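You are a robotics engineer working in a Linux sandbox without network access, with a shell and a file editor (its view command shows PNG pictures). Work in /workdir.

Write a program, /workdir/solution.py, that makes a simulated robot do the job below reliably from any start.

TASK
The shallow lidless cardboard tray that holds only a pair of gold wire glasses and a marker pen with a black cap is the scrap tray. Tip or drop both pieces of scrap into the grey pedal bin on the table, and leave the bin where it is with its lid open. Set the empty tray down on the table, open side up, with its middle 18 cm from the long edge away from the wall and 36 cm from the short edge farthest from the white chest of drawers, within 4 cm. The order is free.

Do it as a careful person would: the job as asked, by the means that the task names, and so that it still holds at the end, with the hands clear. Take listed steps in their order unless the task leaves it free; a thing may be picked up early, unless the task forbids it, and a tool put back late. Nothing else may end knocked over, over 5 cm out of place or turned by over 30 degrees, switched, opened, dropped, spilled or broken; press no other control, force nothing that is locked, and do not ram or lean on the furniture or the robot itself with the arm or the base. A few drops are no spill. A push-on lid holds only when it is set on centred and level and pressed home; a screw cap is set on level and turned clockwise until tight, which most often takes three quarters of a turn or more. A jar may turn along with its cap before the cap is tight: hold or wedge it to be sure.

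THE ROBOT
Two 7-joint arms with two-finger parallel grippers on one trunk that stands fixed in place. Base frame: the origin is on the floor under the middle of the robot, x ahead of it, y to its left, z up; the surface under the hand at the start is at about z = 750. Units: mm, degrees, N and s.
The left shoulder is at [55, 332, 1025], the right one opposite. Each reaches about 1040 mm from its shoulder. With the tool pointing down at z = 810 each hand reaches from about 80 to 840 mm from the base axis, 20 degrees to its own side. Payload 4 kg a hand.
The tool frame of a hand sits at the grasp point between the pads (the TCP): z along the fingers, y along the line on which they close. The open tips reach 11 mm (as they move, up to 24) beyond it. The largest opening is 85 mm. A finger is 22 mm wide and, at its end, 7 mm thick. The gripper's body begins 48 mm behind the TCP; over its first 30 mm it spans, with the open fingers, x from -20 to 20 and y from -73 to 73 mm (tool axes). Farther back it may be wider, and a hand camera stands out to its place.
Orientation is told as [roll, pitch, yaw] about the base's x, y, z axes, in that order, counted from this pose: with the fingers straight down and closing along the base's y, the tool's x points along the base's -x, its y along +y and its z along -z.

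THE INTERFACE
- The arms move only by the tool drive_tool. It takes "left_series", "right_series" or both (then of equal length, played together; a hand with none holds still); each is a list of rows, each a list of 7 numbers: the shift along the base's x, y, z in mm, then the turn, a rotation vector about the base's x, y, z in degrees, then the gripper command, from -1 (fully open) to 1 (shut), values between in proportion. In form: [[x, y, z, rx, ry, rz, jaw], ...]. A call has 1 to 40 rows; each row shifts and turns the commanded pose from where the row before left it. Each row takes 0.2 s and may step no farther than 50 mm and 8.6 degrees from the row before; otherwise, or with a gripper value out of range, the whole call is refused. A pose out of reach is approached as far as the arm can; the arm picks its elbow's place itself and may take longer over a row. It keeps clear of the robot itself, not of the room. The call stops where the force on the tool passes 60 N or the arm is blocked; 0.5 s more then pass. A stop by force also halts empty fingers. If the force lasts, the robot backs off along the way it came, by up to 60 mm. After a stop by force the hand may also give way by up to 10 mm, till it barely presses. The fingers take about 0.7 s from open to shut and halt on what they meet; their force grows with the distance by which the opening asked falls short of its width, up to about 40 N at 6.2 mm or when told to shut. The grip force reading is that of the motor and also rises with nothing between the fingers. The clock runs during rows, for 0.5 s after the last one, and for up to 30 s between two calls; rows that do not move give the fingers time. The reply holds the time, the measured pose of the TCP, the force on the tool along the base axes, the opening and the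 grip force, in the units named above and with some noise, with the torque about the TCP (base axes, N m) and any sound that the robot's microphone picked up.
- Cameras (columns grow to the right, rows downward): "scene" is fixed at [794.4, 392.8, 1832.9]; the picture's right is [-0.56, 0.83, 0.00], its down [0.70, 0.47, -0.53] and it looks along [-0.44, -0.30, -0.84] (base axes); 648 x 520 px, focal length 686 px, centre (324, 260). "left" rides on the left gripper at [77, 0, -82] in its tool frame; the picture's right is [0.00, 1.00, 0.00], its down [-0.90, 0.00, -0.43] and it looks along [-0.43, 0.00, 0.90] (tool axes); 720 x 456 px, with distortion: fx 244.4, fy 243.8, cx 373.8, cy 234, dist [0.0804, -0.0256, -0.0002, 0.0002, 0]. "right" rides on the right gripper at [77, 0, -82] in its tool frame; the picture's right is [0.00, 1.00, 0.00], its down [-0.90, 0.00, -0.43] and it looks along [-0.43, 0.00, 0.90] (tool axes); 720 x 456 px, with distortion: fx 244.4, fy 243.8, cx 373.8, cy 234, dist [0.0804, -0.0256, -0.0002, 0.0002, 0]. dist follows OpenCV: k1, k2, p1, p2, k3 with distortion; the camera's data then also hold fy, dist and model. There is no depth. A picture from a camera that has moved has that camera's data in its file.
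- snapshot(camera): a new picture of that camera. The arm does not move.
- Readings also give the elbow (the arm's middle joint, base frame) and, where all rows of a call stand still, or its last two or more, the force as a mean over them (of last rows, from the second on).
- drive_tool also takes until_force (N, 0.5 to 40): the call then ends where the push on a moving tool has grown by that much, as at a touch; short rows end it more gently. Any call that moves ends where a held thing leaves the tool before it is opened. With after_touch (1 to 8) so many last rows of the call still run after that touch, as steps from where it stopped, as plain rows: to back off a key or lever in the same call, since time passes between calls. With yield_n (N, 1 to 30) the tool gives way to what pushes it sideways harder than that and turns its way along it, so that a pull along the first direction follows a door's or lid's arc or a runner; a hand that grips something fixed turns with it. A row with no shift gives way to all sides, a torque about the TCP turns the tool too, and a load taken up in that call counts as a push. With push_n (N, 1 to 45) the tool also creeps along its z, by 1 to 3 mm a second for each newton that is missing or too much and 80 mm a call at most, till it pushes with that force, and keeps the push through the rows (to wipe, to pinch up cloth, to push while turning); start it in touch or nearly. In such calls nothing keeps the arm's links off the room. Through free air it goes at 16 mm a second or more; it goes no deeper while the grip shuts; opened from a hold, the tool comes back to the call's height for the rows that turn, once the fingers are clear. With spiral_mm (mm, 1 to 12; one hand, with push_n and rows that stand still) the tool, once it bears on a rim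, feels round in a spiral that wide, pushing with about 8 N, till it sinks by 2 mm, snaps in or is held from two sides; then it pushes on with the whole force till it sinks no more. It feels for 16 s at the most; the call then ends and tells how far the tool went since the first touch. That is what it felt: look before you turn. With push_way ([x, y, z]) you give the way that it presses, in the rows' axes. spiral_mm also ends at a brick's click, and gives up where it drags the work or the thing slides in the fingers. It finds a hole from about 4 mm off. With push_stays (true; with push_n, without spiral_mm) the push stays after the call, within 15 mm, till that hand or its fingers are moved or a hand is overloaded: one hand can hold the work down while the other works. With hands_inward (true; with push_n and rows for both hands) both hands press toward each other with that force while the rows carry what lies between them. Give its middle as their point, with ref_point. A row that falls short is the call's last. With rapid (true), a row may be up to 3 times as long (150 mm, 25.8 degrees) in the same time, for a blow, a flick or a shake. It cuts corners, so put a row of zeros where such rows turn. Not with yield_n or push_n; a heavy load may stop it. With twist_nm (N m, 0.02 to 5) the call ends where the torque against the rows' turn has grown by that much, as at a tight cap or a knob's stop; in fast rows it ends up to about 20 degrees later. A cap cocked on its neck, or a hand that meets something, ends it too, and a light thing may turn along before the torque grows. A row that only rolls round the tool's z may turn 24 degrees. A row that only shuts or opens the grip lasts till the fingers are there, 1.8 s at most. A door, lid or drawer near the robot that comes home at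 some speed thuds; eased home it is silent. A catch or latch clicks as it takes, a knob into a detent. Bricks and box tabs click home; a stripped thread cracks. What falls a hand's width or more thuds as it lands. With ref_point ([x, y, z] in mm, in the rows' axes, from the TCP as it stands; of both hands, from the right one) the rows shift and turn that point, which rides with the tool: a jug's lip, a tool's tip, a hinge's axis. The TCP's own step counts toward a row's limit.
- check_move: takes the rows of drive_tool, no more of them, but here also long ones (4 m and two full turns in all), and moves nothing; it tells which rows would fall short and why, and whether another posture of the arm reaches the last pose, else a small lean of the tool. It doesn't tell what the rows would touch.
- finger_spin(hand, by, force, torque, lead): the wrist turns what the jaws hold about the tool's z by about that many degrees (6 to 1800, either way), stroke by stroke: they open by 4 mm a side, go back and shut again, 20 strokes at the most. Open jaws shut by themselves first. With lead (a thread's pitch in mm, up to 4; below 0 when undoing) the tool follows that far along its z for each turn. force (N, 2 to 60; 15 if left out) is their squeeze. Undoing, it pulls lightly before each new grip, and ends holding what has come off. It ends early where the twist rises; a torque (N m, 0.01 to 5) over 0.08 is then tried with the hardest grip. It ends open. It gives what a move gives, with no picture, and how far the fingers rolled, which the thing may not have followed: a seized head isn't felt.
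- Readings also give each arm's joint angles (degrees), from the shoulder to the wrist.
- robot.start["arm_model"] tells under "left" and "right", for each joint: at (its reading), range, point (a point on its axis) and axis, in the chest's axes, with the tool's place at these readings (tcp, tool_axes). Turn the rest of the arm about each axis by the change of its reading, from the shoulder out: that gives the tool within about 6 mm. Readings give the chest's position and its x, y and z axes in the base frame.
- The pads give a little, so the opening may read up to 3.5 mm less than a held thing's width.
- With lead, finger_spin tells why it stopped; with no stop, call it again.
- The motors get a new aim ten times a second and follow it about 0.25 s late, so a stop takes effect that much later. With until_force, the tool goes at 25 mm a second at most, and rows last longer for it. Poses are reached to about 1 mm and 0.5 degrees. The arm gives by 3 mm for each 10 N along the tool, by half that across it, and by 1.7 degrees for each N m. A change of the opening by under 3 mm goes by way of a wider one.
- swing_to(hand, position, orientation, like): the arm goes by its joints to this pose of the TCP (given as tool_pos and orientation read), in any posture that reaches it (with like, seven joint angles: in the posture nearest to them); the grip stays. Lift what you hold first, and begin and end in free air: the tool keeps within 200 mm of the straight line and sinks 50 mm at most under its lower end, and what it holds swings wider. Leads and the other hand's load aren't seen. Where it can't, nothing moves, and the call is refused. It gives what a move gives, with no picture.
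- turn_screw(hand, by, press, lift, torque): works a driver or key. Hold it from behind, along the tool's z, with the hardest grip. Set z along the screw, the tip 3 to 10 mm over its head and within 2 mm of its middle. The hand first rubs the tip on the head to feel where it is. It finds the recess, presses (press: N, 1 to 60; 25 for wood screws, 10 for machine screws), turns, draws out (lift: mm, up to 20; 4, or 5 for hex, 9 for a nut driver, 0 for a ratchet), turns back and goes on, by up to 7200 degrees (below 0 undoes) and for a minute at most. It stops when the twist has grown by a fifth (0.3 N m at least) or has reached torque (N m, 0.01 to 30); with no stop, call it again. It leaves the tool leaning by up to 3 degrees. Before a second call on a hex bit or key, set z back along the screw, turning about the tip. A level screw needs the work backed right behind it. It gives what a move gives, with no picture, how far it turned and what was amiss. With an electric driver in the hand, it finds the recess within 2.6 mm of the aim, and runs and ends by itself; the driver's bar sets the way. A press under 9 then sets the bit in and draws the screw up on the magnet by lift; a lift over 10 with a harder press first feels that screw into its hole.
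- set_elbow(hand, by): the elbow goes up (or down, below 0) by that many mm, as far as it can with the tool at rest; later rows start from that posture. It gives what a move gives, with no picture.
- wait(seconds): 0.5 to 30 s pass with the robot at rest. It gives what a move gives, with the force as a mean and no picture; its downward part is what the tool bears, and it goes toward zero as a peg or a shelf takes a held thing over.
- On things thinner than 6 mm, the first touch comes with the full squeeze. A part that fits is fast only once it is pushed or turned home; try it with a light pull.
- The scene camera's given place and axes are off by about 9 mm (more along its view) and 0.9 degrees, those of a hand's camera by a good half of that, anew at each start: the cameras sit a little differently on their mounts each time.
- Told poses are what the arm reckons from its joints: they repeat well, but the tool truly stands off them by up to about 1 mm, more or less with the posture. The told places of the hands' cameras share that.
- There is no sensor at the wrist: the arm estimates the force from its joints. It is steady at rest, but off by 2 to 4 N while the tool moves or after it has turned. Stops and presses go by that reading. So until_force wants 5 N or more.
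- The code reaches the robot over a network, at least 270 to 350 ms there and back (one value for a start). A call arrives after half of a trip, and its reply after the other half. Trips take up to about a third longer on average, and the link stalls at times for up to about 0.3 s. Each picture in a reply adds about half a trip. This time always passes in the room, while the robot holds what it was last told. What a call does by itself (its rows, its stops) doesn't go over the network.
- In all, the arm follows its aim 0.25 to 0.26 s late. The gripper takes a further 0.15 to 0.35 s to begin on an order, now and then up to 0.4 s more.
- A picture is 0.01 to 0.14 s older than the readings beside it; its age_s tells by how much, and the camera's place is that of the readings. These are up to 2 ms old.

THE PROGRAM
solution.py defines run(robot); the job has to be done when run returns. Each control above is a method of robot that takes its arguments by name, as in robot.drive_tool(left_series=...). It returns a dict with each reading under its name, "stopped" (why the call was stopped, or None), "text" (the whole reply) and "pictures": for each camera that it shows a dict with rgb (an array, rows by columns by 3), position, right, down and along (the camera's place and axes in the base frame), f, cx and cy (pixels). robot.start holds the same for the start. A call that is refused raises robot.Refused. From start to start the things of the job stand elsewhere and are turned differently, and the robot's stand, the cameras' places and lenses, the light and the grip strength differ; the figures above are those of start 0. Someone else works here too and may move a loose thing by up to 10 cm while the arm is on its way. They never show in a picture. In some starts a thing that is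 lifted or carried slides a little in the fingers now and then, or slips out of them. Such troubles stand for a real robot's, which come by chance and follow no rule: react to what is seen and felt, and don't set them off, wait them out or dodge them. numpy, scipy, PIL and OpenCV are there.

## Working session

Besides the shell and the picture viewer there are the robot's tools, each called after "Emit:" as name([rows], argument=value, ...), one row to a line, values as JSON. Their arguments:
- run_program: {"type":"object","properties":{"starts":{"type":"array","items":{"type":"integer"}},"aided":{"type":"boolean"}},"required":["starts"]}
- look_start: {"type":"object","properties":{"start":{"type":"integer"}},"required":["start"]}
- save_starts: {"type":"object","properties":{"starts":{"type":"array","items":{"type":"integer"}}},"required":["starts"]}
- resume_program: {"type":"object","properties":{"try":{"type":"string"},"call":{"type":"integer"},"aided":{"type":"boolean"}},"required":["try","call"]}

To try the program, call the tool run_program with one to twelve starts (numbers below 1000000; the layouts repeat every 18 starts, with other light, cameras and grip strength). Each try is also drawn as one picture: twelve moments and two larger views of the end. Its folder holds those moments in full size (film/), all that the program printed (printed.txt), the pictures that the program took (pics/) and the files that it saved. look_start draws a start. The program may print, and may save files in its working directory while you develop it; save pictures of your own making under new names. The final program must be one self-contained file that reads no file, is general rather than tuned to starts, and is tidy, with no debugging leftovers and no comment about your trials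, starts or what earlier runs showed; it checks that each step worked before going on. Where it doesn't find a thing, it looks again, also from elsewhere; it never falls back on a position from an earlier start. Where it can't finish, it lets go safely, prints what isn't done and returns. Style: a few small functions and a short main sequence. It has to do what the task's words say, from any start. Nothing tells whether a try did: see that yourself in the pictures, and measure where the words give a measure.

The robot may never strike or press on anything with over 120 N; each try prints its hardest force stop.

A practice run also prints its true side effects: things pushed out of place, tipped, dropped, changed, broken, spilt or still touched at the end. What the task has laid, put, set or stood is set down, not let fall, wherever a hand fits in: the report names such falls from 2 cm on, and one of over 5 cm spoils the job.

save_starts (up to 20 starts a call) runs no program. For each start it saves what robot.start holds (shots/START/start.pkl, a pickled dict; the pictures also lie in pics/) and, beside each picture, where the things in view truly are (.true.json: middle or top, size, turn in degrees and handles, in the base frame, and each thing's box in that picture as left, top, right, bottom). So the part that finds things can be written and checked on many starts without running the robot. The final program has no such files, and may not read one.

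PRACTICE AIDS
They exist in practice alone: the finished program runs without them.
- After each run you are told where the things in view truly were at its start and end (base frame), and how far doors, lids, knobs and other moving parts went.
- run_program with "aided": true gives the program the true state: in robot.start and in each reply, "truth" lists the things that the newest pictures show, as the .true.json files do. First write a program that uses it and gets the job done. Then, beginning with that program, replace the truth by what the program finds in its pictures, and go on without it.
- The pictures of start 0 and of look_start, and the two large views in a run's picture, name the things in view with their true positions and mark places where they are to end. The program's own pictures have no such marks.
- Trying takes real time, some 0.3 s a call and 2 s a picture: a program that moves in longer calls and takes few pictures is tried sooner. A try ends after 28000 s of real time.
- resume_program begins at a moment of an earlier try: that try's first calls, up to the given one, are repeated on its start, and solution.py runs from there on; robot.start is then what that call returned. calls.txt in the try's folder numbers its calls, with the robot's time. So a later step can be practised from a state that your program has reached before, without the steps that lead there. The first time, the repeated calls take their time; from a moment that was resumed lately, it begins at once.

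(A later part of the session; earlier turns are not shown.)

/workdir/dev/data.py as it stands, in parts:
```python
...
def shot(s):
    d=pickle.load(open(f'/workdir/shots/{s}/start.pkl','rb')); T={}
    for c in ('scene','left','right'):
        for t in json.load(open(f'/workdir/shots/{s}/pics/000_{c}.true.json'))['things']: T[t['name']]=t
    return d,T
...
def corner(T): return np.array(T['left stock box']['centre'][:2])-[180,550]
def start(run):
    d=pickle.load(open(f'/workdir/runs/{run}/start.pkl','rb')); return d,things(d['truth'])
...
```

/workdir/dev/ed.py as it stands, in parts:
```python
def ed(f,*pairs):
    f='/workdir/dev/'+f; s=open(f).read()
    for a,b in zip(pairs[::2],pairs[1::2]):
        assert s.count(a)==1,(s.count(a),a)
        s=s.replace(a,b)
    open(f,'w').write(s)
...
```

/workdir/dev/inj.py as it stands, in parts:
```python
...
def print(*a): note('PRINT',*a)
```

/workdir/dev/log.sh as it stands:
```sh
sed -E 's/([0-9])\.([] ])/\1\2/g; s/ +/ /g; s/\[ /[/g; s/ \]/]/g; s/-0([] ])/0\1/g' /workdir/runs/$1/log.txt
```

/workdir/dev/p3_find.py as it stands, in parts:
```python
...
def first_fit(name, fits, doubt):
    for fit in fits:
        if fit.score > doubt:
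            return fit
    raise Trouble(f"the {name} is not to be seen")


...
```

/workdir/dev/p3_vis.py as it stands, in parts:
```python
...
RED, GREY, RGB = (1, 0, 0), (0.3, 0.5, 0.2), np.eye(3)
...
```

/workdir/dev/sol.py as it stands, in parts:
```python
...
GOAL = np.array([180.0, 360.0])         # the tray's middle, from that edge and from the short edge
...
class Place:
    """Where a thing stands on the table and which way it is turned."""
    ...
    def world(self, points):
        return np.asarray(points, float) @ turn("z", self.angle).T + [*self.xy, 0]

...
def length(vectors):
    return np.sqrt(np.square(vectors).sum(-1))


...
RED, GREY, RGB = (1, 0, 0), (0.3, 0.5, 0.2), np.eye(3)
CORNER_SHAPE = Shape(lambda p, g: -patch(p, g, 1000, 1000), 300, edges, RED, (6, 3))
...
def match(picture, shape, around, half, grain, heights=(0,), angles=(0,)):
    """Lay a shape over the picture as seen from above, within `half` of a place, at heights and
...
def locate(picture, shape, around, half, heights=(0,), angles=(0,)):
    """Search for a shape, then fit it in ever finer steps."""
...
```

```bash
cd /workdir/dev && cat p3_vis.py p3_find.py
```

```text
# ---------------------------------------------------------------- shapes in pictures

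def camera_axes(picture):
    return np.array([picture["right"], picture["down"], picture["along"]])


def remount(picture, mount):
    """The picture with its camera shifted along its own axes."""
    return {**picture, "position": picture["position"] + mount @ camera_axes(picture)}


def reframe(picture, origin, axes):
    """The picture with its camera told in another frame."""
    turned = dict(zip(("right", "down", "along"), camera_axes(picture) @ axes))
    return {**picture, **turned, "position": (picture["position"] - origin) @ axes}


def project(picture, points):
    """The pixels at which points show; far outside the picture for points out of view."""
    local = (points - picture["position"]) @ camera_axes(picture).T
    flat = local[..., :2] / np.maximum(local[..., 2:], 1e-3)
    radial = np.square(flat).sum(-1, keepdims=True)
    k1, k2 = picture.get("dist", (0, 0))[:2]
    pixels = flat * (1 + k1 * radial + k2 * radial ** 2) * [picture["f"], picture.get("fy", picture["f"])]
    return np.where(radial < 3.5, pixels + [picture["cx"], picture["cy"]], -1e4)


def pixel_rays(picture):
    """The column and row of each pixel of a hand's camera, and the way it looks."""
    pixels = np.dstack(np.indices(picture["rgb"].shape[:2], float)[::-1])
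    flat = (pixels - [picture["cx"], picture["cy"]]) / [picture["f"], picture["fy"]]
    flat = cv2.undistortPoints(flat.reshape(-1, 1, 2), np.eye(3), np.array(picture["dist"])).reshape(flat.shape)
    return pixels, flat @ camera_axes(picture)[:2] + picture["along"]


def sample(picture, image, points):
    """The values of an image at a grid of points in the room; NaN where they are out of view."""
    pixels = project(picture, points).astype(np.float32)
    return cv2.remap(image.astype(np.float32), pixels, None, cv2.INTER_LINEAR, borderValue=(np.nan,) * 4)


def tone(picture, colour):
    """A mix of the colour channels on a log scale, so that an edge counts the same in any light."""
    return np.log(cv2.GaussianBlur(picture["rgb"] @ np.array(colour, np.float32), (0, 0), 0.6) + 20)


def slopes(image, blur=1.0):
    """The gradient as complex numbers: real along the columns, imaginary along the rows."""
    rows, columns = np.gradient(cv2.GaussianBlur(image.astype(np.float32), (0, 0), blur), axis=(0, 1))
    return np.nan_to_num(columns + 1j * rows)


def planes(field):
    return np.nan_to_num(np.dstack([field.real, field.imag])).astype(np.float32)


def edges(image):
    """Where the image gets brighter, and which way: of length near 1 at any clear edge."""
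    slope = slopes(image)
    return slope / np.hypot(np.abs(slope), 0.04)


def borders(image):
    """Where the colour changes either way, with twice the angle of the normal."""
    field = np.square(slopes(image)).sum(-1)
    return field / (np.abs(field) + 0.04 ** 2)


def ridges(image):
    """Thin bright lines, with twice the angle of the normal."""
    slope = slopes(image, 0.9)
    down, across = np.gradient(slope)
    bend = -(across + 1j * down)
    strength = np.maximum(np.abs(bend) - across.real - down.imag - np.abs(slope), 0)
    field = np.exp(1j * np.angle(bend)) * strength / np.hypot(strength, 0.025)
    field = cv2.GaussianBlur(planes(field), (0, 0), 1.0) @ [1, 1j]
    return field / np.hypot(np.abs(field), 0.25)


def grid(half, step):
    counts = np.ceil(np.broadcast_to(half, 2) / step)
    x, y = np.meshgrid(*(step * np.arange(-count, count + 1) for count in counts))
    return np.dstack([x, y, 0 * x])


def patch(points, grain, middle, half):
    return np.clip(0.5 - box_distance(points - middle, half) / grain, 0, 1)


def disc(points, grain, middle, radius):
    return np.clip(0.5 - (length(points - middle) - radius) / grain, 0, 1)


@dataclass
class Shape:
    """How a flat outline looks."""
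    paint: callable     # its brightness at points round its middle, drawn with a given grain
    radius: float
    feature: callable   # what shows of it in a picture
    colour: tuple       # the mix of red, green and blue in which it stands out
    grain: tuple        # mm a pixel, for the search and for the last fit
    sure: float = 1.0   # the share of the outline that has to show for a score of 1


RED, GREY, RGB = (1, 0, 0), (0.3, 0.5, 0.2), np.eye(3)
CORNER_SHAPE = Shape(lambda p, g: -patch(p, g, 1000, 1000), 300, edges, RED, (6, 3))
TRAY_SHAPE = Shape(lambda p, g: patch(p, g, 0, TRAY_HALF) - 0.6 * patch(p, g, 0, TRAY_HALF - TRAY_WALL),
                   160, edges, GREY, (3, 1))
MOUTH_SHAPE = Shape(lambda p, g: disc(p, 14, 0, 118), 140, borders, RGB, (4, 3))
LID_SHAPE = Shape(lambda p, g: disc(p, g, 0, BIN_RADIUS), 140, borders, RGB, (5, 5))
GLASSES_SHAPE = Shape(lambda p, g: disc(np.abs(p), g, (33.5, 0), 24.3), 66, ridges, GREY, (1.3, 1), 0.33)
ON_EDGE_SHAPE = Shape(lambda p, g: patch(p, 14, 0, (52, 7)), 66, ridges, GREY, (1.3, 1), 0.2)
MARKER_SHAPE = Shape(lambda p, g: patch(p, g, (-21, 0), (48.5, 9.5)) - patch(p, g, (48, 0), (21, 8.5)),
                     76, edges, GREY, (2, 1), 0.6)


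def best_fit(fits):
    return max(fits, key=lambda fit: fit.score)


def match(picture, shape, around, half, grain, heights=(0,), angles=(0,)):
    """Lay a shape over the picture as seen from above, within `half` of a place, at heights and
    angles counted from it. Give the best fit."""
    stencil = grid(shape.radius, grain)
    rim = len(stencil) // 2
    points = around.world(grid(np.add(half, rim * grain), grain))
    image, wanted = tone(picture, shape.colour), picture.get("wanted", np.ones(picture["rgb"].shape[:2]))
    fields, fits = {}, []
    for z in np.add(around.z, heights):
        level = points + z * UP
        fields[z] = planes(shape.feature(sample(picture, image, level)) * sample(picture, wanted, level))
    for angle in angles:
        ideal = slopes(shape.paint((stencil @ turn("z", angle))[..., :2], grain))
        if shape.feature is not edges:
            ideal *= np.exp(1j * np.angle(ideal))
        ideal = planes(ideal / np.abs(ideal).sum() / shape.sure)
        for z, field in fields.items():
            _, score, _, (column, row) = cv2.minMaxLoc(cv2.matchTemplate(field, ideal, cv2.TM_CCORR))
            fits.append(Place(points[row + rim, column + rim, :2], around.angle + angle, z, score))
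    return best_fit(fits)


def locate(picture, shape, around, half, heights=(0,), angles=(0,)):
    """Search for a shape, then fit it in ever finer steps."""
    place = match(picture, shape, around, half, shape.grain[0], heights, angles)
    for share, grain in zip((0.5, 0.25, 0.125), np.geomspace(*shape.grain, 3)):
        finer = [share * (v[1] - v[0]) * np.arange(-2, 3) if len(v) > 1 else [0] for v in (heights, angles)]
        place = match(picture, shape, place, 5 * grain, grain, *finer)
    return place


# ---------------------------------------------------------------- finding things

@dataclass(eq=False)
class Piece:
    """A piece of scrap; its x runs along it."""
    name: str
    shapes: tuple       # how it may look, the usual way first
    heights: range      # at which its outline may show, over what it lies on
    length: float
    width: float
    height: float       # of its widest part
    spots: tuple        # where along it the fingers may take it

    @property
    def half(self):
        return np.array([self.length, self.width]) / 2


MARKER = Piece("marker pen", (MARKER_SHAPE,), range(12, 13), 137, 18, 9, (-5, 10, -20, -35, -50, 40))
GLASSES = Piece("pair of glasses", (GLASSES_SHAPE, ON_EDGE_SHAPE), range(1, 37, 7), 137, 49, 20, (-34, 34, -44, 44))


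def shoot(room, camera):
    picture = room.robot.snapshot(camera=camera)["pictures"][camera]
    return remount(picture, room.mount) if camera == "right" else picture


def look(room, arm, target, distance, sides, tilts, headings=(-180, 180), squints=(0, 0)):
    """Take a picture of a point from within ranges of side, tilt from the vertical, heading of the hand,
    and angle of the point to the left or right of the picture's middle."""
    side, tilt, heading, squint = (RNG.uniform(*span, 4000) for span in (sides, tilts, headings, squints))
    views = turn("ZYZ", np.c_[side, tilt, heading - side])
    tools = views @ turn("x", squint) @ turn("y", 11) @ FINGERS_DOWN    # the fingers show below the point
    reach(room, arm, target + distance * views[:, :, 2] - tools @ HAND_CAMERA, tools, 60 * tilt + 10 * np.abs(squint))
    if arm.opening < FULL_OPENING and not len(arm.load):
        arm.grip(FULL_OPENING)
    return shoot(room, arm.side)


def views_down(room, spots, distance, heading=-90):
    """Pictures from above one spot after another, leaving out those that the right hand doesn't get to."""
    for spot in spots:
        with suppress(Trouble):
            yield look(room, room.right, np.r_[spot[:2], TABLE_Z], distance, (-180, 180), (0, 25),
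                       (heading - 10, heading + 10))


def first_fit(name, fits, doubt):
    for fit in fits:
        if fit.score > doubt:
            return fit
    raise Trouble(f"the {name} is not to be seen")


def mat_spots(room, near):
    """Spots all along the mat, the nearest first."""
    spots = room.table.world([(MAT[0] / 2, y, 0) for y in range(100, 1100, 150)])[:, :2]
    return spots[np.argsort(length(spots - near))]


def find_table(room, pictures, spots):
    """Find the corner at the robot's right, where the edge it faces meets the one far from the drawers."""
    ahead = Place(np.array([450.0, -550.0]), 0)
    pictures = chain(pictures, views_down(room, chain(spots, product((400, 550), (-400, -600))), 430))
    fits = (locate(picture, CORNER_SHAPE, ahead, 350, angles=range(-30, 31, 3)) for picture in pictures)
    room.table = first_fit("table's corner", fits, 0.65)


def find_tray(room, pictures):
    """Find the tray on the mat, in these pictures or from elsewhere."""
    pictures = chain(pictures, views_down(room, mat_spots(room, room.right.pose()[0][:2]), 400))
    fits = (locate(picture, TRAY_SHAPE, mat_middle(room, TRAY_TOP), MAT / 2, (-9, 0, 9), range(-90, 90, 3))
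            for picture in pictures)
    room.tray = first_fit("tray", fits, 0.45)


def view_tray(room):
    """Find the tray anew and give a picture from straight above it."""
    for _ in range(3):
        before = room.tray.xy
        pictures = list(views_down(room, [before], 280, room.tray.angle - 90))
        find_tray(room, pictures)
        if pictures and length(room.tray.xy - before) < 30:
            return pictures[0]
    raise Trouble("the hand gets no view into the tray")


def calibrate(room):
    """Learn how the right camera sits on its mount: views of the tray with the hand turned must agree."""
    system, seen = [], []
    for heading in (-40, -160, -90):
        for picture in views_down(room, [room.tray.xy], 320, heading):
            tray = locate(picture, TRAY_SHAPE, room.tray, 60, range(-24, 25, 6), range(-4, 5, 2))
            system += list(np.c_[-camera_axes(picture).T, np.eye(3)[:, :2]])
            seen += [*tray.xy, tray.z - TRAY_TOP]
    if len(seen) < 6:
        raise Trouble("the hand gets no view into the tray")
    values = np.linalg.lstsq(system, seen, rcond=None)[0]
    if np.abs(system @ values - seen).max() > 4:
        raise Trouble("the views of the tray do not agree")
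    room.mount, room.tray.xy = room.mount + values[:3], values[3:]


def hidden(room, picture, points):
    """Which points the arms hide from a picture's camera, leaving aside the hand that bears it."""
    rays = points - picture["position"]
    far = length(rays)[..., None]
    covered = False
    for arm in (room.left, room.right):
        middles, radii = arm.balls(arm.read("joint angles")[None])
        middles = middles[0] - picture["position"]
        along = rays @ middles.T / far
        crossed = length(middles) ** 2 - along ** 2 < (radii + 10) ** 2
        covered |= (crossed & (along > 140) & (along < far + 30)).any(-1)
    return covered


def lid_votes(room, picture, mouth):
    """For each side of the bin: how well a lid standing there shows, by its grey and by its outline."""
    def colours(points):
        points = np.array([Place(mouth.xy, side).world(points) for side in LID_SIDES])
        return np.where(hidden(room, picture, points)[..., None], np.nan, sample(picture, tone(picture, RGB), points))

    def outline(side):
        upright = reframe(picture, Place(mouth.xy, side).world(middle), turn("z", side) @ lean)
        return match(upright, LID_SHAPE, Place(np.zeros(2), 0, 0), 10, 5).score

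    facing = turn("z", LID_SIDES)[:, :2, 0] @ (picture["position"][:2] - mouth.xy) > 1.5 * BIN_RADIUS
    wall = colours([(BIN_RADIUS, 0, BIN_TOP - down) for down in range(40, 280, 20)])[facing].reshape(-1, 3)
    if np.isfinite(wall[:, 0]).sum() < 30:
        return np.zeros(len(LID_SIDES))
    middle, lean, face = [LID_OUT + 5, 0, LID_Z], turn("y", 94), grid(150, 10).reshape(-1, 3)
    unlike = colours(middle + face @ lean.T) - np.nanmedian(wall, 0)
    grey = np.nan_to_num(np.exp(-np.square(unlike.std(-1) / 0.04)) * (unlike.mean(-1) > -0.6), nan=0.5)
    on, off = (grey[:, np.abs(length(face) - radius) < band].mean(1) for radius, band in ((96, 26), (142, 8)))
    return on * (1 + np.array([outline(side) for side in LID_SIDES])) - 0.3 * off


def find_bin(room, pictures):
    """Find roughly where the bin stands: the place of its mouth that suits all the pictures best."""
    ahead = Place(np.array([550.0, 0.0]), 0, BIN_TOP)
    guesses = [locate(picture, MOUTH_SHAPE, ahead, (300, 600)) for picture in pictures]
    for guess in guesses:
        guess.score = length([locate(picture, MOUTH_SHAPE, guess, 30).score for picture in pictures])
    room.bin = best_fit(guesses)


def survey_bin(room):
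    """Find the bin's mouth and the side of its lid; then the left hand steps aside and watches it."""
    votes, mouths, top = [], [], (BIN_TOP + 55) * UP

    def count(picture):
        mouth = locate(picture, MOUTH_SHAPE, room.bin, 50)
        votes.append(lid_votes(room, picture, mouth if mouth.score > MOUTH_DOUBT else room.bin))
        room.bin.angle = LID_SIDES[sum(votes).argmax()]
        return mouth

    count(shoot(room, "scene"))
    for sides in ((-115, -95), (-150, -125), (-85, -60)):
        with suppress(Trouble):
            mouths.append(count(look(room, room.right, room.bin.world(top), 480, sides, (50, 70))))
            rivals = np.cos(np.radians(LID_SIDES - room.bin.angle)) < 0.9
            if mouths[-1].score > MOUTH_DOUBT and sum(votes).max() > sum(votes)[rivals].max() + 0.25:
                break
    room.bin.xy = first_fit("bin", sorted(mouths, key=lambda mouth: -mouth.score), MOUTH_DOUBT).xy
    room.lid_seen = True
    room.watched = count(look(room, room.left, room.bin.world(top), 470, (90, 130), (52, 72), squints=(-35, 35)))
    count(shoot(room, "right"))
    count(shoot(room, "scene"))


def check_bin(room, camera):
    """Look whether the bin is still where it was, and survey it anew if not."""
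    picture, before = shoot(room, camera), room.watched if camera == "left" else room.bin
    there, best = (locate(picture, MOUTH_SHAPE, before, half) for half in (0, 130))
    if best.score > max(there.score + 0.1, MOUTH_DOUBT):
        room.bin.xy = room.bin.xy + best.xy - before.xy
        survey_bin(room)
        raise Trouble("the bin has been moved")


def survey(room):
    """Find the bin, the table and the tray."""
    pictures = [shoot(room, camera) for camera in ("right", "left", "scene")]
    if not room.lid_seen:
        find_bin(room, pictures)
    find_table(room, pictures[:1], [])
    find_tray(room, pictures[:1])
    calibrate(room)
    survey_bin(room)


def neighbours(room, piece):
    return [(other, place) for other, place in room.in_tray.items() if other is not piece and place.score > 1]


def blank(room, piece, picture):
    """The picture without what might pass for a piece: fingers, the tray's rim, other pieces, all beyond the mat."""
    def beyond(place, z, half):
        return place.beyond(picture["position"] + rays * (z - picture["position"][2]) / rays[..., 2:], half)

    pixels, rays = pixel_rays(picture)
    rim = beyond(room.tray, TRAY_TOP, TRAY_HALF - TRAY_WALL / 2)
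    clutter = (pixels[..., 1] > picture["cy"] + 30) & (np.abs(pixels[..., 0] - picture["cx"]) > 60)
    off_mat = beyond(mat_middle(room), TABLE_Z, MAT / 2) > (40 if piece is MARKER else -5)
    clutter |= (np.abs(rim) < 5) | (rim > 0) & off_mat
    for other, place in neighbours(room, piece):
        clutter |= other is MARKER and beyond(place, place.z, other.half) < 4
    return {**picture, "wanted": ~clutter}


def fit_piece(room, piece, picture, around, half, angles=range(0, 360, 6)):
    picture, fits = blank(room, piece, picture), []
    for shape in piece.shapes:
        fits.append(locate(picture, shape, replace(around, z=TRAY_FLOOR), half, piece.heights, angles))
        if fits[-1].score > 1:
            break
    return best_fit(fits)


def look_in_tray(room):
    """Note the best fit of each piece in the tray."""
    picture, room.in_tray = view_tray(room), {}
    for piece in (MARKER, GLASSES):
        room.in_tray[piece] = fit_piece(room, piece, picture, room.tray, TRAY_HALF)


def find_piece(room, piece):
    """Look for a piece in the tray and, until sure of it, along the mat from where the hand was."""
    spots = mat_spots(room, room.right.pose()[0][:2])
    look_in_tray(room)
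    fits = [room.in_tray[piece]]
    for spot in spots:
        if fits[-1].score < 1:
            fits += [fit_piece(room, piece, picture, Place(spot, room.table.angle), (MAT[0] / 2, 100))
                     for picture in views_down(room, [spot], 280)]
    return first_fit(piece.name, [best_fit(fits)], 0.75)
```

```bash
cd /workdir/dev && cat p4_act.py; cat dbg.py
```

```text
# ---------------------------------------------------------------- handling

def tip_reach(opening):
    """How far the fingertips stand beyond the TCP."""
    return np.sqrt(57.5 ** 2 - (opening / 2 - 5.7) ** 2) - 33


def finger_outline(opening):
    """Points on the outer edges of the fingers and their links, in the tool's frame."""
    depth = np.arange(0.0, 90, 3)
    wide = opening / 2 + np.interp(depth, [0, 20, 43, 51, 90], [8, 10, 22, 31, 45])
    thick = np.interp(depth, [0, 30, 50, 70], [11, 11, 14, 20])
    edge = np.stack([thick, wide, tip_reach(opening) - depth], 1)
    return np.vstack([edge * [x, y, 1] for x in (-1, 1) for y in (-1, 1)])


def in_tray(room, place, along=0):
    return room.tray.beyond(place.world([along, 0, 0]), TRAY_HALF) < 0


def free_room(room, piece, inside, points):
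    """How far points near a piece, inside the tray or outside, are from its walls, the bin and the other piece."""
    aside = room.tray.beyond(points, TRAY_HALF)
    gaps = [np.maximum(-aside - TRAY_WALL if inside else aside, points[..., 2] - TRAY_TOP),
            bin_distance(room.bin, points)]
    gaps += [np.maximum(at.beyond(points, other.half), points[..., 2] - TRAY_FLOOR - other.height - 9)
             for other, at in neighbours(room, piece)]
    return np.min(gaps)


def finger_pose(room, piece, place, opening, stance):
    """The tool pose with the fingertips just over the floor by a piece, and the room that the fingers have.
    A stance is: along the piece, across it, flip, pitch and lean."""
    along, across, flip, pitch, lean = stance
    tool = turn("z", place.angle) @ turn("XYZ", [lean, pitch, flip]) @ FINGERS_DOWN
    points = finger_outline(opening) @ tool.T
    lowest = min(points[:, 2].min(), (finger_outline(min(opening, piece.width)) @ tool.T)[:, 2].min())
    inside = in_tray(room, place, along)
    tcp = place.world([along, across, (TRAY_FLOOR if inside else TABLE_Z) + piece.height])
    tcp += tool[:, 2] * (1 - piece.height - lowest) / tool[2, 2]
    return tcp, tool, free_room(room, piece, inside, tcp + points)


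def hover(room, piece, place, opening, stances, prices):
    """Bring the hand over the best stance that it reaches and look again. Give the piece's place and the tool pose."""
    arm = room.right
    tcps, tools, gaps = map(np.array, zip(*(finger_pose(room, piece, place, opening, stance) for stance in stances)))
    prices = prices + 1000 * np.maximum(2 - gaps, 0)
    tries = np.tile(np.arange(len(stances)), 1 + 600 // len(stances))
    low, good = arm.solve(tcps[tries], tools[tries])
    high, fine = arm.solve((tcps - HOVER * tools[:, :, 2])[tries], tools[tries], low)
    middles, radii = arm.balls(low)
    good &= fine & ((bin_distance(room.bin, middles) - radii)[:, :-FINGER_BALLS].min(1) > 5)
    stance = stances[tries[travel(room, arm, high, np.where(good, prices[tries], np.inf))]]
    seen = fit_piece(room, piece, shoot(room, "right"), place, 15, range(-12, 13, 6))
    place = first_fit(piece.name, [seen], 0.65 * min(place.score, 1.5))
    arm.grip(opening)
    return place, *finger_pose(room, piece, place, opening, stance)[:2]


def close_in(arm, tcp, tool):
    """Lower the fingers along themselves to a pose; a touch well before it means that they have landed on something."""
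    arm.slide(tcp + tool[:, 2] * ((arm.pose()[0] - tcp) @ tool[:, 2]), tool)
    arm.slide(tcp, tool, step=5, until_force=10)
    if length(arm.pose()[0] - tcp) > 7:
        raise Trouble("the fingers met something on the way down")


def rake(room, piece, place):
    """Draw a piece from a wall with the shut fingertips: from behind it if they fit in there, else from on top."""
    arm, inside = room.right, in_tray(room, place)
    side = min((-1, 1), key=lambda side: free_room(room, piece, inside, place.world([0, 20 * side, TRAY_FLOOR])))
    behind = np.linspace(0, piece.width / 2 + 11, 8)
    stances = np.array(list(product((0, -34, 34), side * behind, (0, 180), (0, -20, 20), side * np.arange(0, 31, 5))))
    place, tcp, tool = hover(room, piece, place, 0, stances, np.abs(stances) @ [20, -200, 0, 60, 40])
    close_in(arm, tcp + 35 * UP, tool)
    on_top = arm.slide(tcp + 3 * UP, step=2, until_force=6) and arm.pose()[0][2] > tcp[2] + 13
    stroke = turn("z", place.angle) @ ([0, -22 * side, -6] if on_top else [0, -35 * side, 0])
    arm.slide(arm.pose()[0] + stroke, step=3, until_force=20)
    back_off(room)


def pick(room, piece):
    """Find a piece, make room for the fingers round it, take it and lift it."""
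    arm, opening = room.right, piece.width + PLAY
    stances = np.array(list(product(piece.spots, [0], (0, 180), (0, -15, 15, -30, 30), (0, -4, 4, -8, 8))))
    place = find_piece(room, piece)
    for _ in range(3):
        if max(finger_pose(room, piece, place, opening, stance)[2] for stance in stances) < 1:
            rake(room, piece, place)
            place = find_piece(room, piece)
    place, tcp, tool = hover(room, piece, place, opening, stances, np.abs(stances) @ [15, 0, 0, 60, 100])
    close_in(arm, tcp, tool)
    arm.grip(0)
    check_hold(arm, piece)
    tcp, tool = arm.pose()
    ends = np.linspace(-1, 1, 5) * (piece.length - piece.width) / 2
    spine = place.world([(x, 0, TRAY_FLOOR + piece.height) for x in ends])
    arm.load = np.c_[(spine - tcp) @ tool, np.full(5, piece.width / 2 + 3)]
    arm.slide(tcp + 100 * UP, step=12)
    check_hold(arm, piece)


def holds(arm):
    return arm.opening == 0 and arm.read("gripper_width") > 5


def check_hold(arm, piece):
    if not holds(arm):
        raise Trouble(f"the {piece.name} is not in the fingers")


def over_mouth(room):
    tcp, tool = room.right.pose()
    middle = room.bin.local(tcp + tool @ room.right.load[:, :3].mean(0))
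    return length(middle[:2]) < 0.7 * BIN_MOUTH


def drop(room, piece):
    """Carry the held piece to the bin's mouth, let it go and listen for it to land."""
    arm = room.right
    check_bin(room, "left")
    try:
        reach(room, arm, *drop_poses(room, arm))
        check_hold(arm, piece)
    except Trouble:
        if holds(arm) or not over_mouth(room):
            raise
    else:
        check_bin(room, "right")
    heard_before = arm.readings["text"]
    arm.grip(FULL_OPENING)
    arm.load = arm.load[:0]
    if "thud" not in heard_before + arm.readings["text"]:
        raise Trouble(f"the {piece.name} was not heard to land")


def discard(room, piece):
    """Get a piece into the bin and see that it is gone from the tray."""
    if not holds(room.right):
        check_bin(room, "left")
        pick(room, piece)
    drop(room, piece)
    look_in_tray(room)
    if room.in_tray[piece].score > 1:
        raise Trouble(f"the {piece.name} is still in the tray")


def carry_tray(room, shift):
    """Pinch a long wall, carry the tray just over the table and set it down."""
    arm = room.right
    tcp = room.tray.world([0, TRAY_WALL / 2 - TRAY_HALF[1], TRAY_TOP - 12])
    tools = turn("z", room.tray.angle + np.tile([0, 180], 30)) @ FINGERS_DOWN
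    reach(room, arm, tcp - HOVER * tools[:, :, 2], tools, np.zeros(len(tools)))
    seen = locate(shoot(room, "right"), TRAY_SHAPE, room.tray, 110, angles=range(-30, 31, 3))
    if room.tray.beyond(seen.world([0, 0, 0]), (30, 8)) > 0:
        raise Trouble("the tray has been moved")
    arm.grip(40)
    close_in(arm, tcp, arm.pose()[1])
    if arm.grip(0) < 0.6:
        raise Trouble("the fingers missed the tray's wall")
    stopped = arm.slide(tcp + 12 * UP, step=4) or arm.slide(tcp + 12 * UP + shift, step=12)
    arm.slide(np.r_[arm.pose()[0][:2], tcp[2]], step=2, until_force=6)
    room.tray.xy = room.tray.xy + (arm.pose()[0] - tcp)[:2]
    arm.grip(40)
    back_off(room)
    if stopped:
        raise Trouble(stopped)


def place_tray(room):
    """Move the tray until it is seen to stand at the goal."""
    find_table(room, [], [room.table.world([80, 150, 0])])
    for _ in range(3):
        view_tray(room)
        shift = room.table.world([*GOAL, 0]) - [*room.tray.xy, 0]
        if length(shift) < 15:
            return
        carry_tray(room, shift)
    raise Trouble("the tray is not yet seen in its place")


def back_off(room):
    """Raise the right hand over the things on the table; it keeps a piece that it holds."""
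    arm = room.right
    if not holds(arm):
        arm.load = arm.load[:0]
        if 0.5 < arm.read("gripper_width") < 20:
            arm.grip(20)
    here, tool = arm.pose()
    if here[2] < TRAY_TOP + 60:
        arm.slide(here + tool[:, 2] * (TRAY_TOP + 60 - here[2]) / tool[2, 2], step=10)


def put_back(room):
    """Lay a piece that is still in the fingers down in the tray."""
    arm = room.right
    tools = turn("z", room.tray.angle + np.tile([0, 180], 30)) @ FINGERS_DOWN
    tcp = room.tray.world([0, 0, TRAY_FLOOR + tip_reach(20)])
    reach(room, arm, tcp - 130 * tools[:, :, 2], tools, np.zeros(len(tools)))
    arm.slide(tcp, step=5, until_force=6)
    arm.grip(min(arm.read("gripper_width") + PLAY, FULL_OPENING))
    back_off(room)


# ---------------------------------------------------------------- the job

def persist(room, step, *arguments, tries=4):
    """Try a step until it works, and tell whether it did."""
    for _ in range(tries):
        try:
            step(room, *arguments)
            return True
        except (Trouble, room.robot.Refused) as trouble:
            print(f"{step.__name__}: {trouble}")
            back_off(room)
    if holds(room.right) and step is not put_back:
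        persist(room, put_back)
    return False


def run(robot):
    room = Room(robot)
    home = room.right.read("joint angles")
    if not persist(room, survey):
        print("Not done: nothing was moved, for the table, the tray and the bin were not all found.")
        return
    pieces = [GLASSES, MARKER]
    for _ in range(2):      # one piece may lie in the other's way
        pieces = [piece for piece in pieces if not persist(room, discard, piece)]
    for piece in pieces:
        print(f"Not done: the {piece.name} is not known to be in the bin.")
    if not persist(room, place_tray):
        print("Not done: the tray is not in its place.")
    persist(room, travel, room.right, home[None], np.zeros(1))


# ---- development logging
import pickle as _pk, time as _tm, builtins as _b
np.set_printoptions(precision=0,suppress=True,linewidth=250)
_LOG=open('log.txt','w'); _T={}; _N=[0]; _ROOM=[]
def note(*a): _b.print(*a,file=_LOG,flush=True)
def print(*a): _b.print(*a); note('PRINT',*a)
def _upd(r):
    t=r.get('truth')
    if t: _T.update({x['name']:x for x in (t['things'] if isinstance(t,dict) else t)})
def _tr(): return ' '.join(f"{k}{np.array([*_T[n]['centre'],_T[n]['yaw'],_T[n]['tilt']])}" for k,n in zip('GMT',('gold wire glasses','marker pen','left stock box')) if n in _T)
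_call=Arm.call; _last=['']
def _c(self,control,**k):
    try: r=_call(self,control,**k)
    except self.robot.Refused as e: note('REFUSED',self.side,e,self.read('joint angles'),np.array(k.get('like',0)),np.array(k.get('position',0))); raise
    _upd(self.readings); t=_tr()
    note(' sw' if 'like' in k else ' dr',self.side[0],round(self.readings['t']),self.read('tool_pos'),self.read('orientation'),'F',self.read('force'),'w',float(self.read('gripper_width')),
         (f'DQ{d}{np.array(k["like"])}' if np.abs(d:=self.read('joint angles')-k['like']).max()>15 else '') if 'like' in k else '',('STOP '+r[:70]) if r else '',*[l for l in self.readings['text'].split('\n') if 'heard' in l],t if t!=_last[0] else '')
    _last[0]=t
    return r
Arm.call=_c
_shoot=shoot
def shoot(room,camera):
    p=_shoot(room,camera); _N[0]+=1
    if _N[0]==1: _upd(room.robot.start); _pk.dump(dict(room.robot.start),open('start.pkl','wb'))
    _pk.dump({**{k:v for k,v in room.right.readings.items() if k not in('pictures','truth','arm_model')},'pic':p,'truth':list(_T.values()),'tray':room.tray and vars(room.tray)},open(f'snap{_N[0]:02d}_{camera}.pkl','wb'))
    note(' snap',_N[0],camera); return p
def _pl(p): return f'{p.xy} {p.angle:.1f} z{p.z:.0f} s{p.score:.2f}' if p else 'None'
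_ff=first_fit
def first_fit(name,fits,doubt):
    def g():
        for f in fits: note('FIT',name,_pl(f)); yield f
    return _ff(name,g(),doubt)
def _after(name,f):
    o=globals()[name]
    def w(room,*a):
        r=o(room,*a); note(name.upper(),f(room,r,*a)); return r
    w.__name__=name; globals()[name]=w
_after('fit_piece',lambda room,r,pc,*a:pc.name[:6]+' '+_pl(r))
_after('calibrate',lambda room,r:f'{room.mount} {room.tray.xy}')
_after('find_bin',lambda room,r,p:_pl(room.bin))
_after('survey_bin',lambda room,r:_pl(room.bin)+' watched '+_pl(room.watched))
_after('lid_votes',lambda room,r,p,m:f'{LID_SIDES[r.argmax()]} {r.max():.2f}/{r[np.cos(np.radians(LID_SIDES-LID_SIDES[r.argmax()]))<0.9].max():.2f} {_pl(m)}')
_fp=finger_pose; _S=[0]
def finger_pose(*a): r=_fp(*a); _S[0]=(a[-1],r[2]); return r
_after('hover',lambda room,r,pc,pl,op,*a:f'open {op} {_S[0][0]} gap {_S[0][1]:.1f}')
```

```bash
cd /workdir && bash dev/log.sh 015_start207 | grep -E "FIT|PRINT" | head -14; echo; for r in runs/015_start*; do echo $r $(bash dev/log.sh $(basename $r) | grep "FIT table" | awk '{print $4,$5,$6,$8}' | tr '\n' '|'); done; cat dev/show.py; cat dev/data.py; ls shots | wc -l; ls runs | wc -l; python dev/show.py 2 1 runs/015_start204/snap01_right.pkl runs/015_start207/snap01_right.pkl
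```

```text
FIT table's corner [657 -357] 2.2 z750 s0.72
FIT tray [669 110] 87.0 z819 s0.17
FIT tray [966 -292] -88.5 z804 s0.32
FIT tray [953 -202] 87.8 z830 s0.18
FIT tray [775 177] -7.5 z808 s0.23
FIT tray [774 178] -7.1 z810 s0.23
FIT tray [773 166] -1.5 z817 s0.21
PRINT survey: the tray is not to be seen
FIT table's corner [824 -133] -12.8 z750 s0.16
FIT table's corner [292 -647] 0.4 z750 s0.90
FIT tray [574 532] -89.6 z799 s0.18
FIT tray [438 -557] 0.4 z819 s0.14
FIT tray [466 -633] 84.4 z812 s0.09
FIT tray [470 -99] 0.4 z810 s0.48

runs/015_start200 [484 -293] 0.4 s0.55|[786 -712] -5.6 s0.56|[494 -696] 0.4 s0.91|[501 -700] 0.4 s0.94|
runs/015_start201 [300 -598] 0.4 s0.91|[300 -599] 0.4 s0.88|
runs/015_start202 [296 -586] 0.4 s0.91|[302 -597] 0.4 s0.91|
runs/015_start203 [300 -610] -0.4 s0.87|[300 -600] -0.4 s0.85|
runs/015_start204 [717 -349] 3.0 s0.66|[709 -238] 0.4 s0.27|[346 -650] 0.4 s0.83|[353 -651] 0.8 s0.93|
runs/015_start205 [354 -643] 1.1 s0.66|[351 -652] 0.0 s0.93|
runs/015_start206 [342 -609] 0.4 s0.81|[349 -599] 0.4 s0.89|
runs/015_start207 [657 -357] 2.2 s0.72|[824 -133] -12.8 s0.16|[292 -647] 0.4 s0.90|[300 -652] 0.4 s0.91|
runs/015_start208 [306 -595] 0.4 s0.93|[306 -602] 0.4 s0.91|
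runs/015_start209 [351 -547] 0.8 s0.88|[354 -552] 1.1 s0.87|
runs/015_start210 [252 -554] 0.0 s0.90|[252 -552] 1.1 s0.79|
runs/015_start213 [336 -559] -0.4 s0.89|[351 -550] 0.4 s0.86|
import sys,glob,pickle,cv2,numpy as np
def sheet(ims,cols,out='/workdir/pics/s.png'):
    h=max(i.shape[0] for i in ims); w=max(i.shape[1] for i in ims); ims=[np.pad(i,((0,h-i.shape[0]),(0,w-i.shape[1]),(0,0))) for i in ims]
    while len(ims)%cols: ims.append(ims[0]*0)
    cv2.imwrite(out,np.vstack([np.hstack(ims[i:i+cols]) for i in range(0,len(ims),cols)]).astype(np.uint8))
def label(im,t,sc=1):
    im=cv2.resize(np.ascontiguousarray(im).astype(np.uint8),None,fx=sc,fy=sc,interpolation=cv2.INTER_AREA if sc<1 else cv2.INTER_CUBIC); cv2.putText(im,t,(3,13),0,0.42,(0,0,255),1); return im
if __name__=='__main__':
    sheet([label(pickle.load(open(f,'rb'))['pic']['rgb'][:,:,::-1],f.split('/')[1][9:]+' '+f.split('/')[2][4:-4],float(sys.argv[2])) for f in sys.argv[3:]],int(sys.argv[1]))
import pickle,json,glob,numpy as np
def shot(s):
    d=pickle.load(open(f'/workdir/shots/{s}/start.pkl','rb')); T={}
    for c in ('scene','left','right'):
        for t in json.load(open(f'/workdir/shots/{s}/pics/000_{c}.true.json'))['things']: T[t['name']]=t
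    return d,T
def things(t): return {x['name']:x for x in (t['things'] if isinstance(t,dict) else t)}
def snaps(run):
    out=[]
    for f in sorted(glob.glob(f'/workdir/runs/{run}/snap*.pkl')):
        d=pickle.load(open(f,'rb')); d['name']=f.split('/')[-1][:-4]; d['T']=things(d['truth']) if d.get('truth') else {}; out.append(d)
    return out
def lid_az(T): return (T['pedal bin']['yaw']+90+180)%360-180
def corner(T): return np.array(T['left stock box']['centre'][:2])-[180,550]
def start(run):
    d=pickle.load(open(f'/workdir/runs/{run}/start.pkl','rb')); return d,things(d['truth'])
class FakeRobot:
    Refused=KeyError
    def __init__(s,d): s.start=d
18
67
```

View /workdir/pics/s.png

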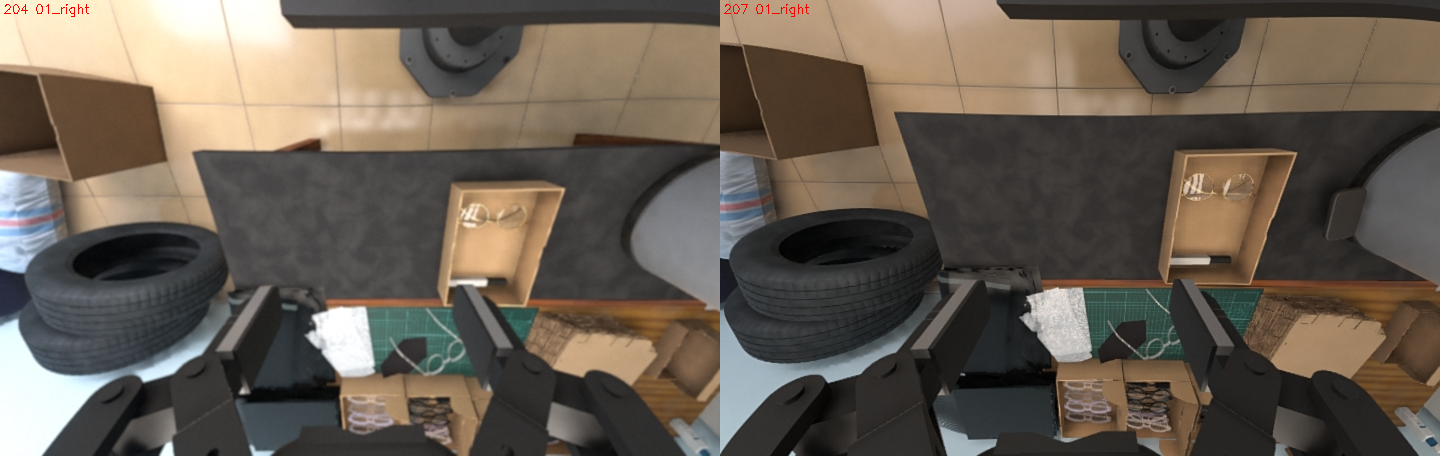

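```bash
cd /workdir/dev && cat p0_head.py p1_arm.py p2_plan.py p3_vis.py p3_find.py p4_act.py > sol.py && cat > t_corner.py <<'E'
import glob,pickle,numpy as np,sys
from sol import *
import data
np.set_printoptions(precision=2,suppress=True,linewidth=200)
S=[]
for s in range(18):
    d,T=data.shot(s); S.append((s,d['pictures']['right'],data.corner(T)))
C={s:c for s,_,c in S}
seen=set(range(18))
for f in sorted(glob.glob('/workdir/runs/*/start.pkl')):
    n=int(f.split('start')[1].split('/')[0].split('_')[0])
    if n in seen: continue
    d=pickle.load(open(f,'rb'))
    if d['t']>1: continue
    seen.add(n); S.append((n,d['pictures']['right'],C[n%18]))
print(len(S))
ahead = Place(np.array([450.0, -550.0]), 0)
V={'red':CORNER_SHAPE,'grey':replace(CORNER_SHAPE,colour=GREY),'rg':replace(CORNER_SHAPE,colour=(0.5,0.5,0)),'green':replace(CORNER_SHAPE,colour=(0,1,0))}
for k,sh in V.items():
    R=[]
    for n,p,c in S:
        t=locate(p,sh,Place(c,0),25,angles=range(-3,4,3))
        g=locate(p,sh,ahead,350,angles=range(-30,31,3))
        f=locate(p,sh,Place(c+[360,300],0),60,angles=range(-9,10,3))
        R.append((n,t.score,f.score,g.score,length(g.xy-c)))
    R=np.array(R); bad=R[:,4]>30
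    print(k,'true pct',np.percentile(R[:,1],[0,10,25,50,100]),'green mat max',R[:,2].max(),'wrong',bad.sum(),'max wrong score',np.sort(R[bad,3])[-6:])
E
time python t_corner.py
```

```text
61
red true pct [0.43 0.63 0.82 0.88 0.94] green mat max 0.8177109956741333 wrong 11 max wrong score [0.66 0.71 0.72 0.73 0.78 0.82]
grey true pct [0.39 0.59 0.73 0.83 0.93] green mat max 0.682349443435669 wrong 5 max wrong score [0.46 0.51 0.54 0.54 0.58]
rg true pct [0.4  0.61 0.78 0.86 0.94] green mat max 0.7521182298660278 wrong 7 max wrong score [0.51 0.53 0.54 0.54 0.65 0.75]
green true pct [0.38 0.59 0.73 0.83 0.93] green mat max 0.6200978755950928 wrong 5 max wrong score [0.46 0.51 0.54 0.54 0.58]
real	1m44.178s
user	1m43.593s
sys	0m0.612s
```

```bash
cd /workdir/dev && cat > t_corner2.py <<'E'
import glob,pickle,numpy as np,sys,re
from sol import *
import data
np.set_printoptions(precision=2,suppress=True,linewidth=200)
C={s:data.corner(data.shot(s)[1]) for s in range(18)}
S=[]
for f in sorted(glob.glob('/workdir/runs/*/log.txt')):
    n=int(re.search(r'start(\d+)',f).group(1)); last=None
    for l in open(f):
        m=re.match(r' snap (\d+) right',l)
        if m: last=int(m.group(1))
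        if l.startswith("FIT table") and last>1:
            try: S.append((n,last,pickle.load(open(f[:-7]+f'snap{last:02d}_right.pkl','rb'))['pic'],C[n%18]))
            except FileNotFoundError: pass
print(len(S))
ahead = Place(np.array([450.0, -550.0]), 0)
V={'red':CORNER_SHAPE,'green':replace(CORNER_SHAPE,colour=(0,1,0)),'gb':replace(CORNER_SHAPE,colour=(0,.6,.4))}
for k,sh in V.items():
    R=[]
    for n,i,p,c in S:
        g=locate(p,sh,ahead,350,angles=range(-30,31,3))
        goal=g.world([*GOAL,0])[:2]-c-GOAL
        R.append((n,i,g.score,length(g.xy-c),length(goal)))
    R=np.array(R); bad=R[:,3]>30
    print(k,'good scores',np.sort(R[~bad,2])[:8],np.median(R[~bad,2]),'goal err',np.percentile(R[~bad,4],[50,90,100]),'wrong',np.sort(R[bad,2]))
E
time python t_corner2.py
```

```text
65
red good scores [0.79 0.8  0.81 0.81 0.82 0.82 0.82 0.82] 0.8706786930561066 goal err [ 3.38  8.43 15.82] wrong [0.16 0.26 0.27 0.29 0.3  0.34 0.4  0.43 0.45 0.47 0.48 0.54 0.56 0.59 0.6 ]
green good scores [0.79 0.79 0.8  0.8  0.8  0.81 0.81 0.81] 0.857286274433136 goal err [ 3.38 10.51 15.49] wrong [0.09 0.16 0.24 0.28 0.34 0.37 0.39 0.45 0.46 0.48 0.52 0.55 0.55 0.61 0.62]
gb good scores [0.77 0.78 0.79 0.79 0.79 0.79 0.79 0.8 ] 0.8357154130935669 goal err [ 4.25 10.51 15.49] wrong [0.09 0.15 0.23 0.26 0.33 0.37 0.39 0.45 0.45 0.48 0.52 0.55 0.56 0.61 0.61]
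real	0m37.144s
user	0m36.717s
sys	0m0.468s
```

```bash
cd /workdir/dev && python - <<'E'
from ed import *
ed('p3_vis.py',"RED, GREY, RGB = (1, 0, 0),","GREEN, GREY, RGB = (0, 1, 0),","300, edges, RED,","300, edges, GREEN,")
ed('p3_find.py','''first_fit("table's corner", fits, 0.65)''','''first_fit("table's corner", fits, 0.72)''')
E
cd .. && bash dev/mk.sh dev/dbg.py && python dev/undef.py | tail -5; cat dev/sum.sh; cat dev/inj.py; cat dev/cfg.py
```

```text
996 solution.py
unused local pc in lambda
unused local pl in lambda
unused local a in lambda
unused globals {'run', '_tm', '_ROOM'}
long lines []
cd /workdir; for d in runs/$1*; do echo "== $(basename $d)"; bash dev/log.sh $(basename $d) | grep -E "${2:-PRINT|REFUSED|DQ|STOP|SURVEY_BIN|HOVER}" | grep -v "force on the tool changed" | cut -c1-${3:-220}; done


_run=run
def run(robot):
    rng=np.random.default_rng(int(robot.start['pictures']['scene']['rgb'].sum())%100000)
    room=Room(robot); persist(room,survey); arm=room.right; bad=0
    for i in range(_COUNT):
        piece=(GLASSES,MARKER)[i%2]; t0=arm.readings['t']; n0=_N[0]; before=_tr()
        ok=persist(room,pick,piece,tries=3)
        note('RESULT',i,piece.name[:6],ok,f"{arm.readings['t']-t0:.0f}s snap{n0+1} w{arm.read('gripper_width')}",before)
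        if not ok:
            bad+=1
            if bad>2: break
            continue
        here,tool=arm.pose(); yaw=(arm.read('orientation')[2]+90+180)%360-180
        tool=turn('z',rng.uniform(-_YAW,_YAW)-(yaw if abs(yaw)<80 else 0))@tool@turn('y',rng.uniform(-25,25))
        arm.slide(room.tray.world([rng.uniform(-60,60),rng.uniform(*_WIDE),TRAY_FLOOR+rng.uniform(*_HIGH)]),tool)
        arm.grip(piece.width+12); arm.grip(FULL_OPENING); arm.load=arm.load[:0]
def print(*a): note('PRINT',*a)
_COUNT,_YAW,_WIDE,_HIGH=10,50,(-220,10),(200,480)
```

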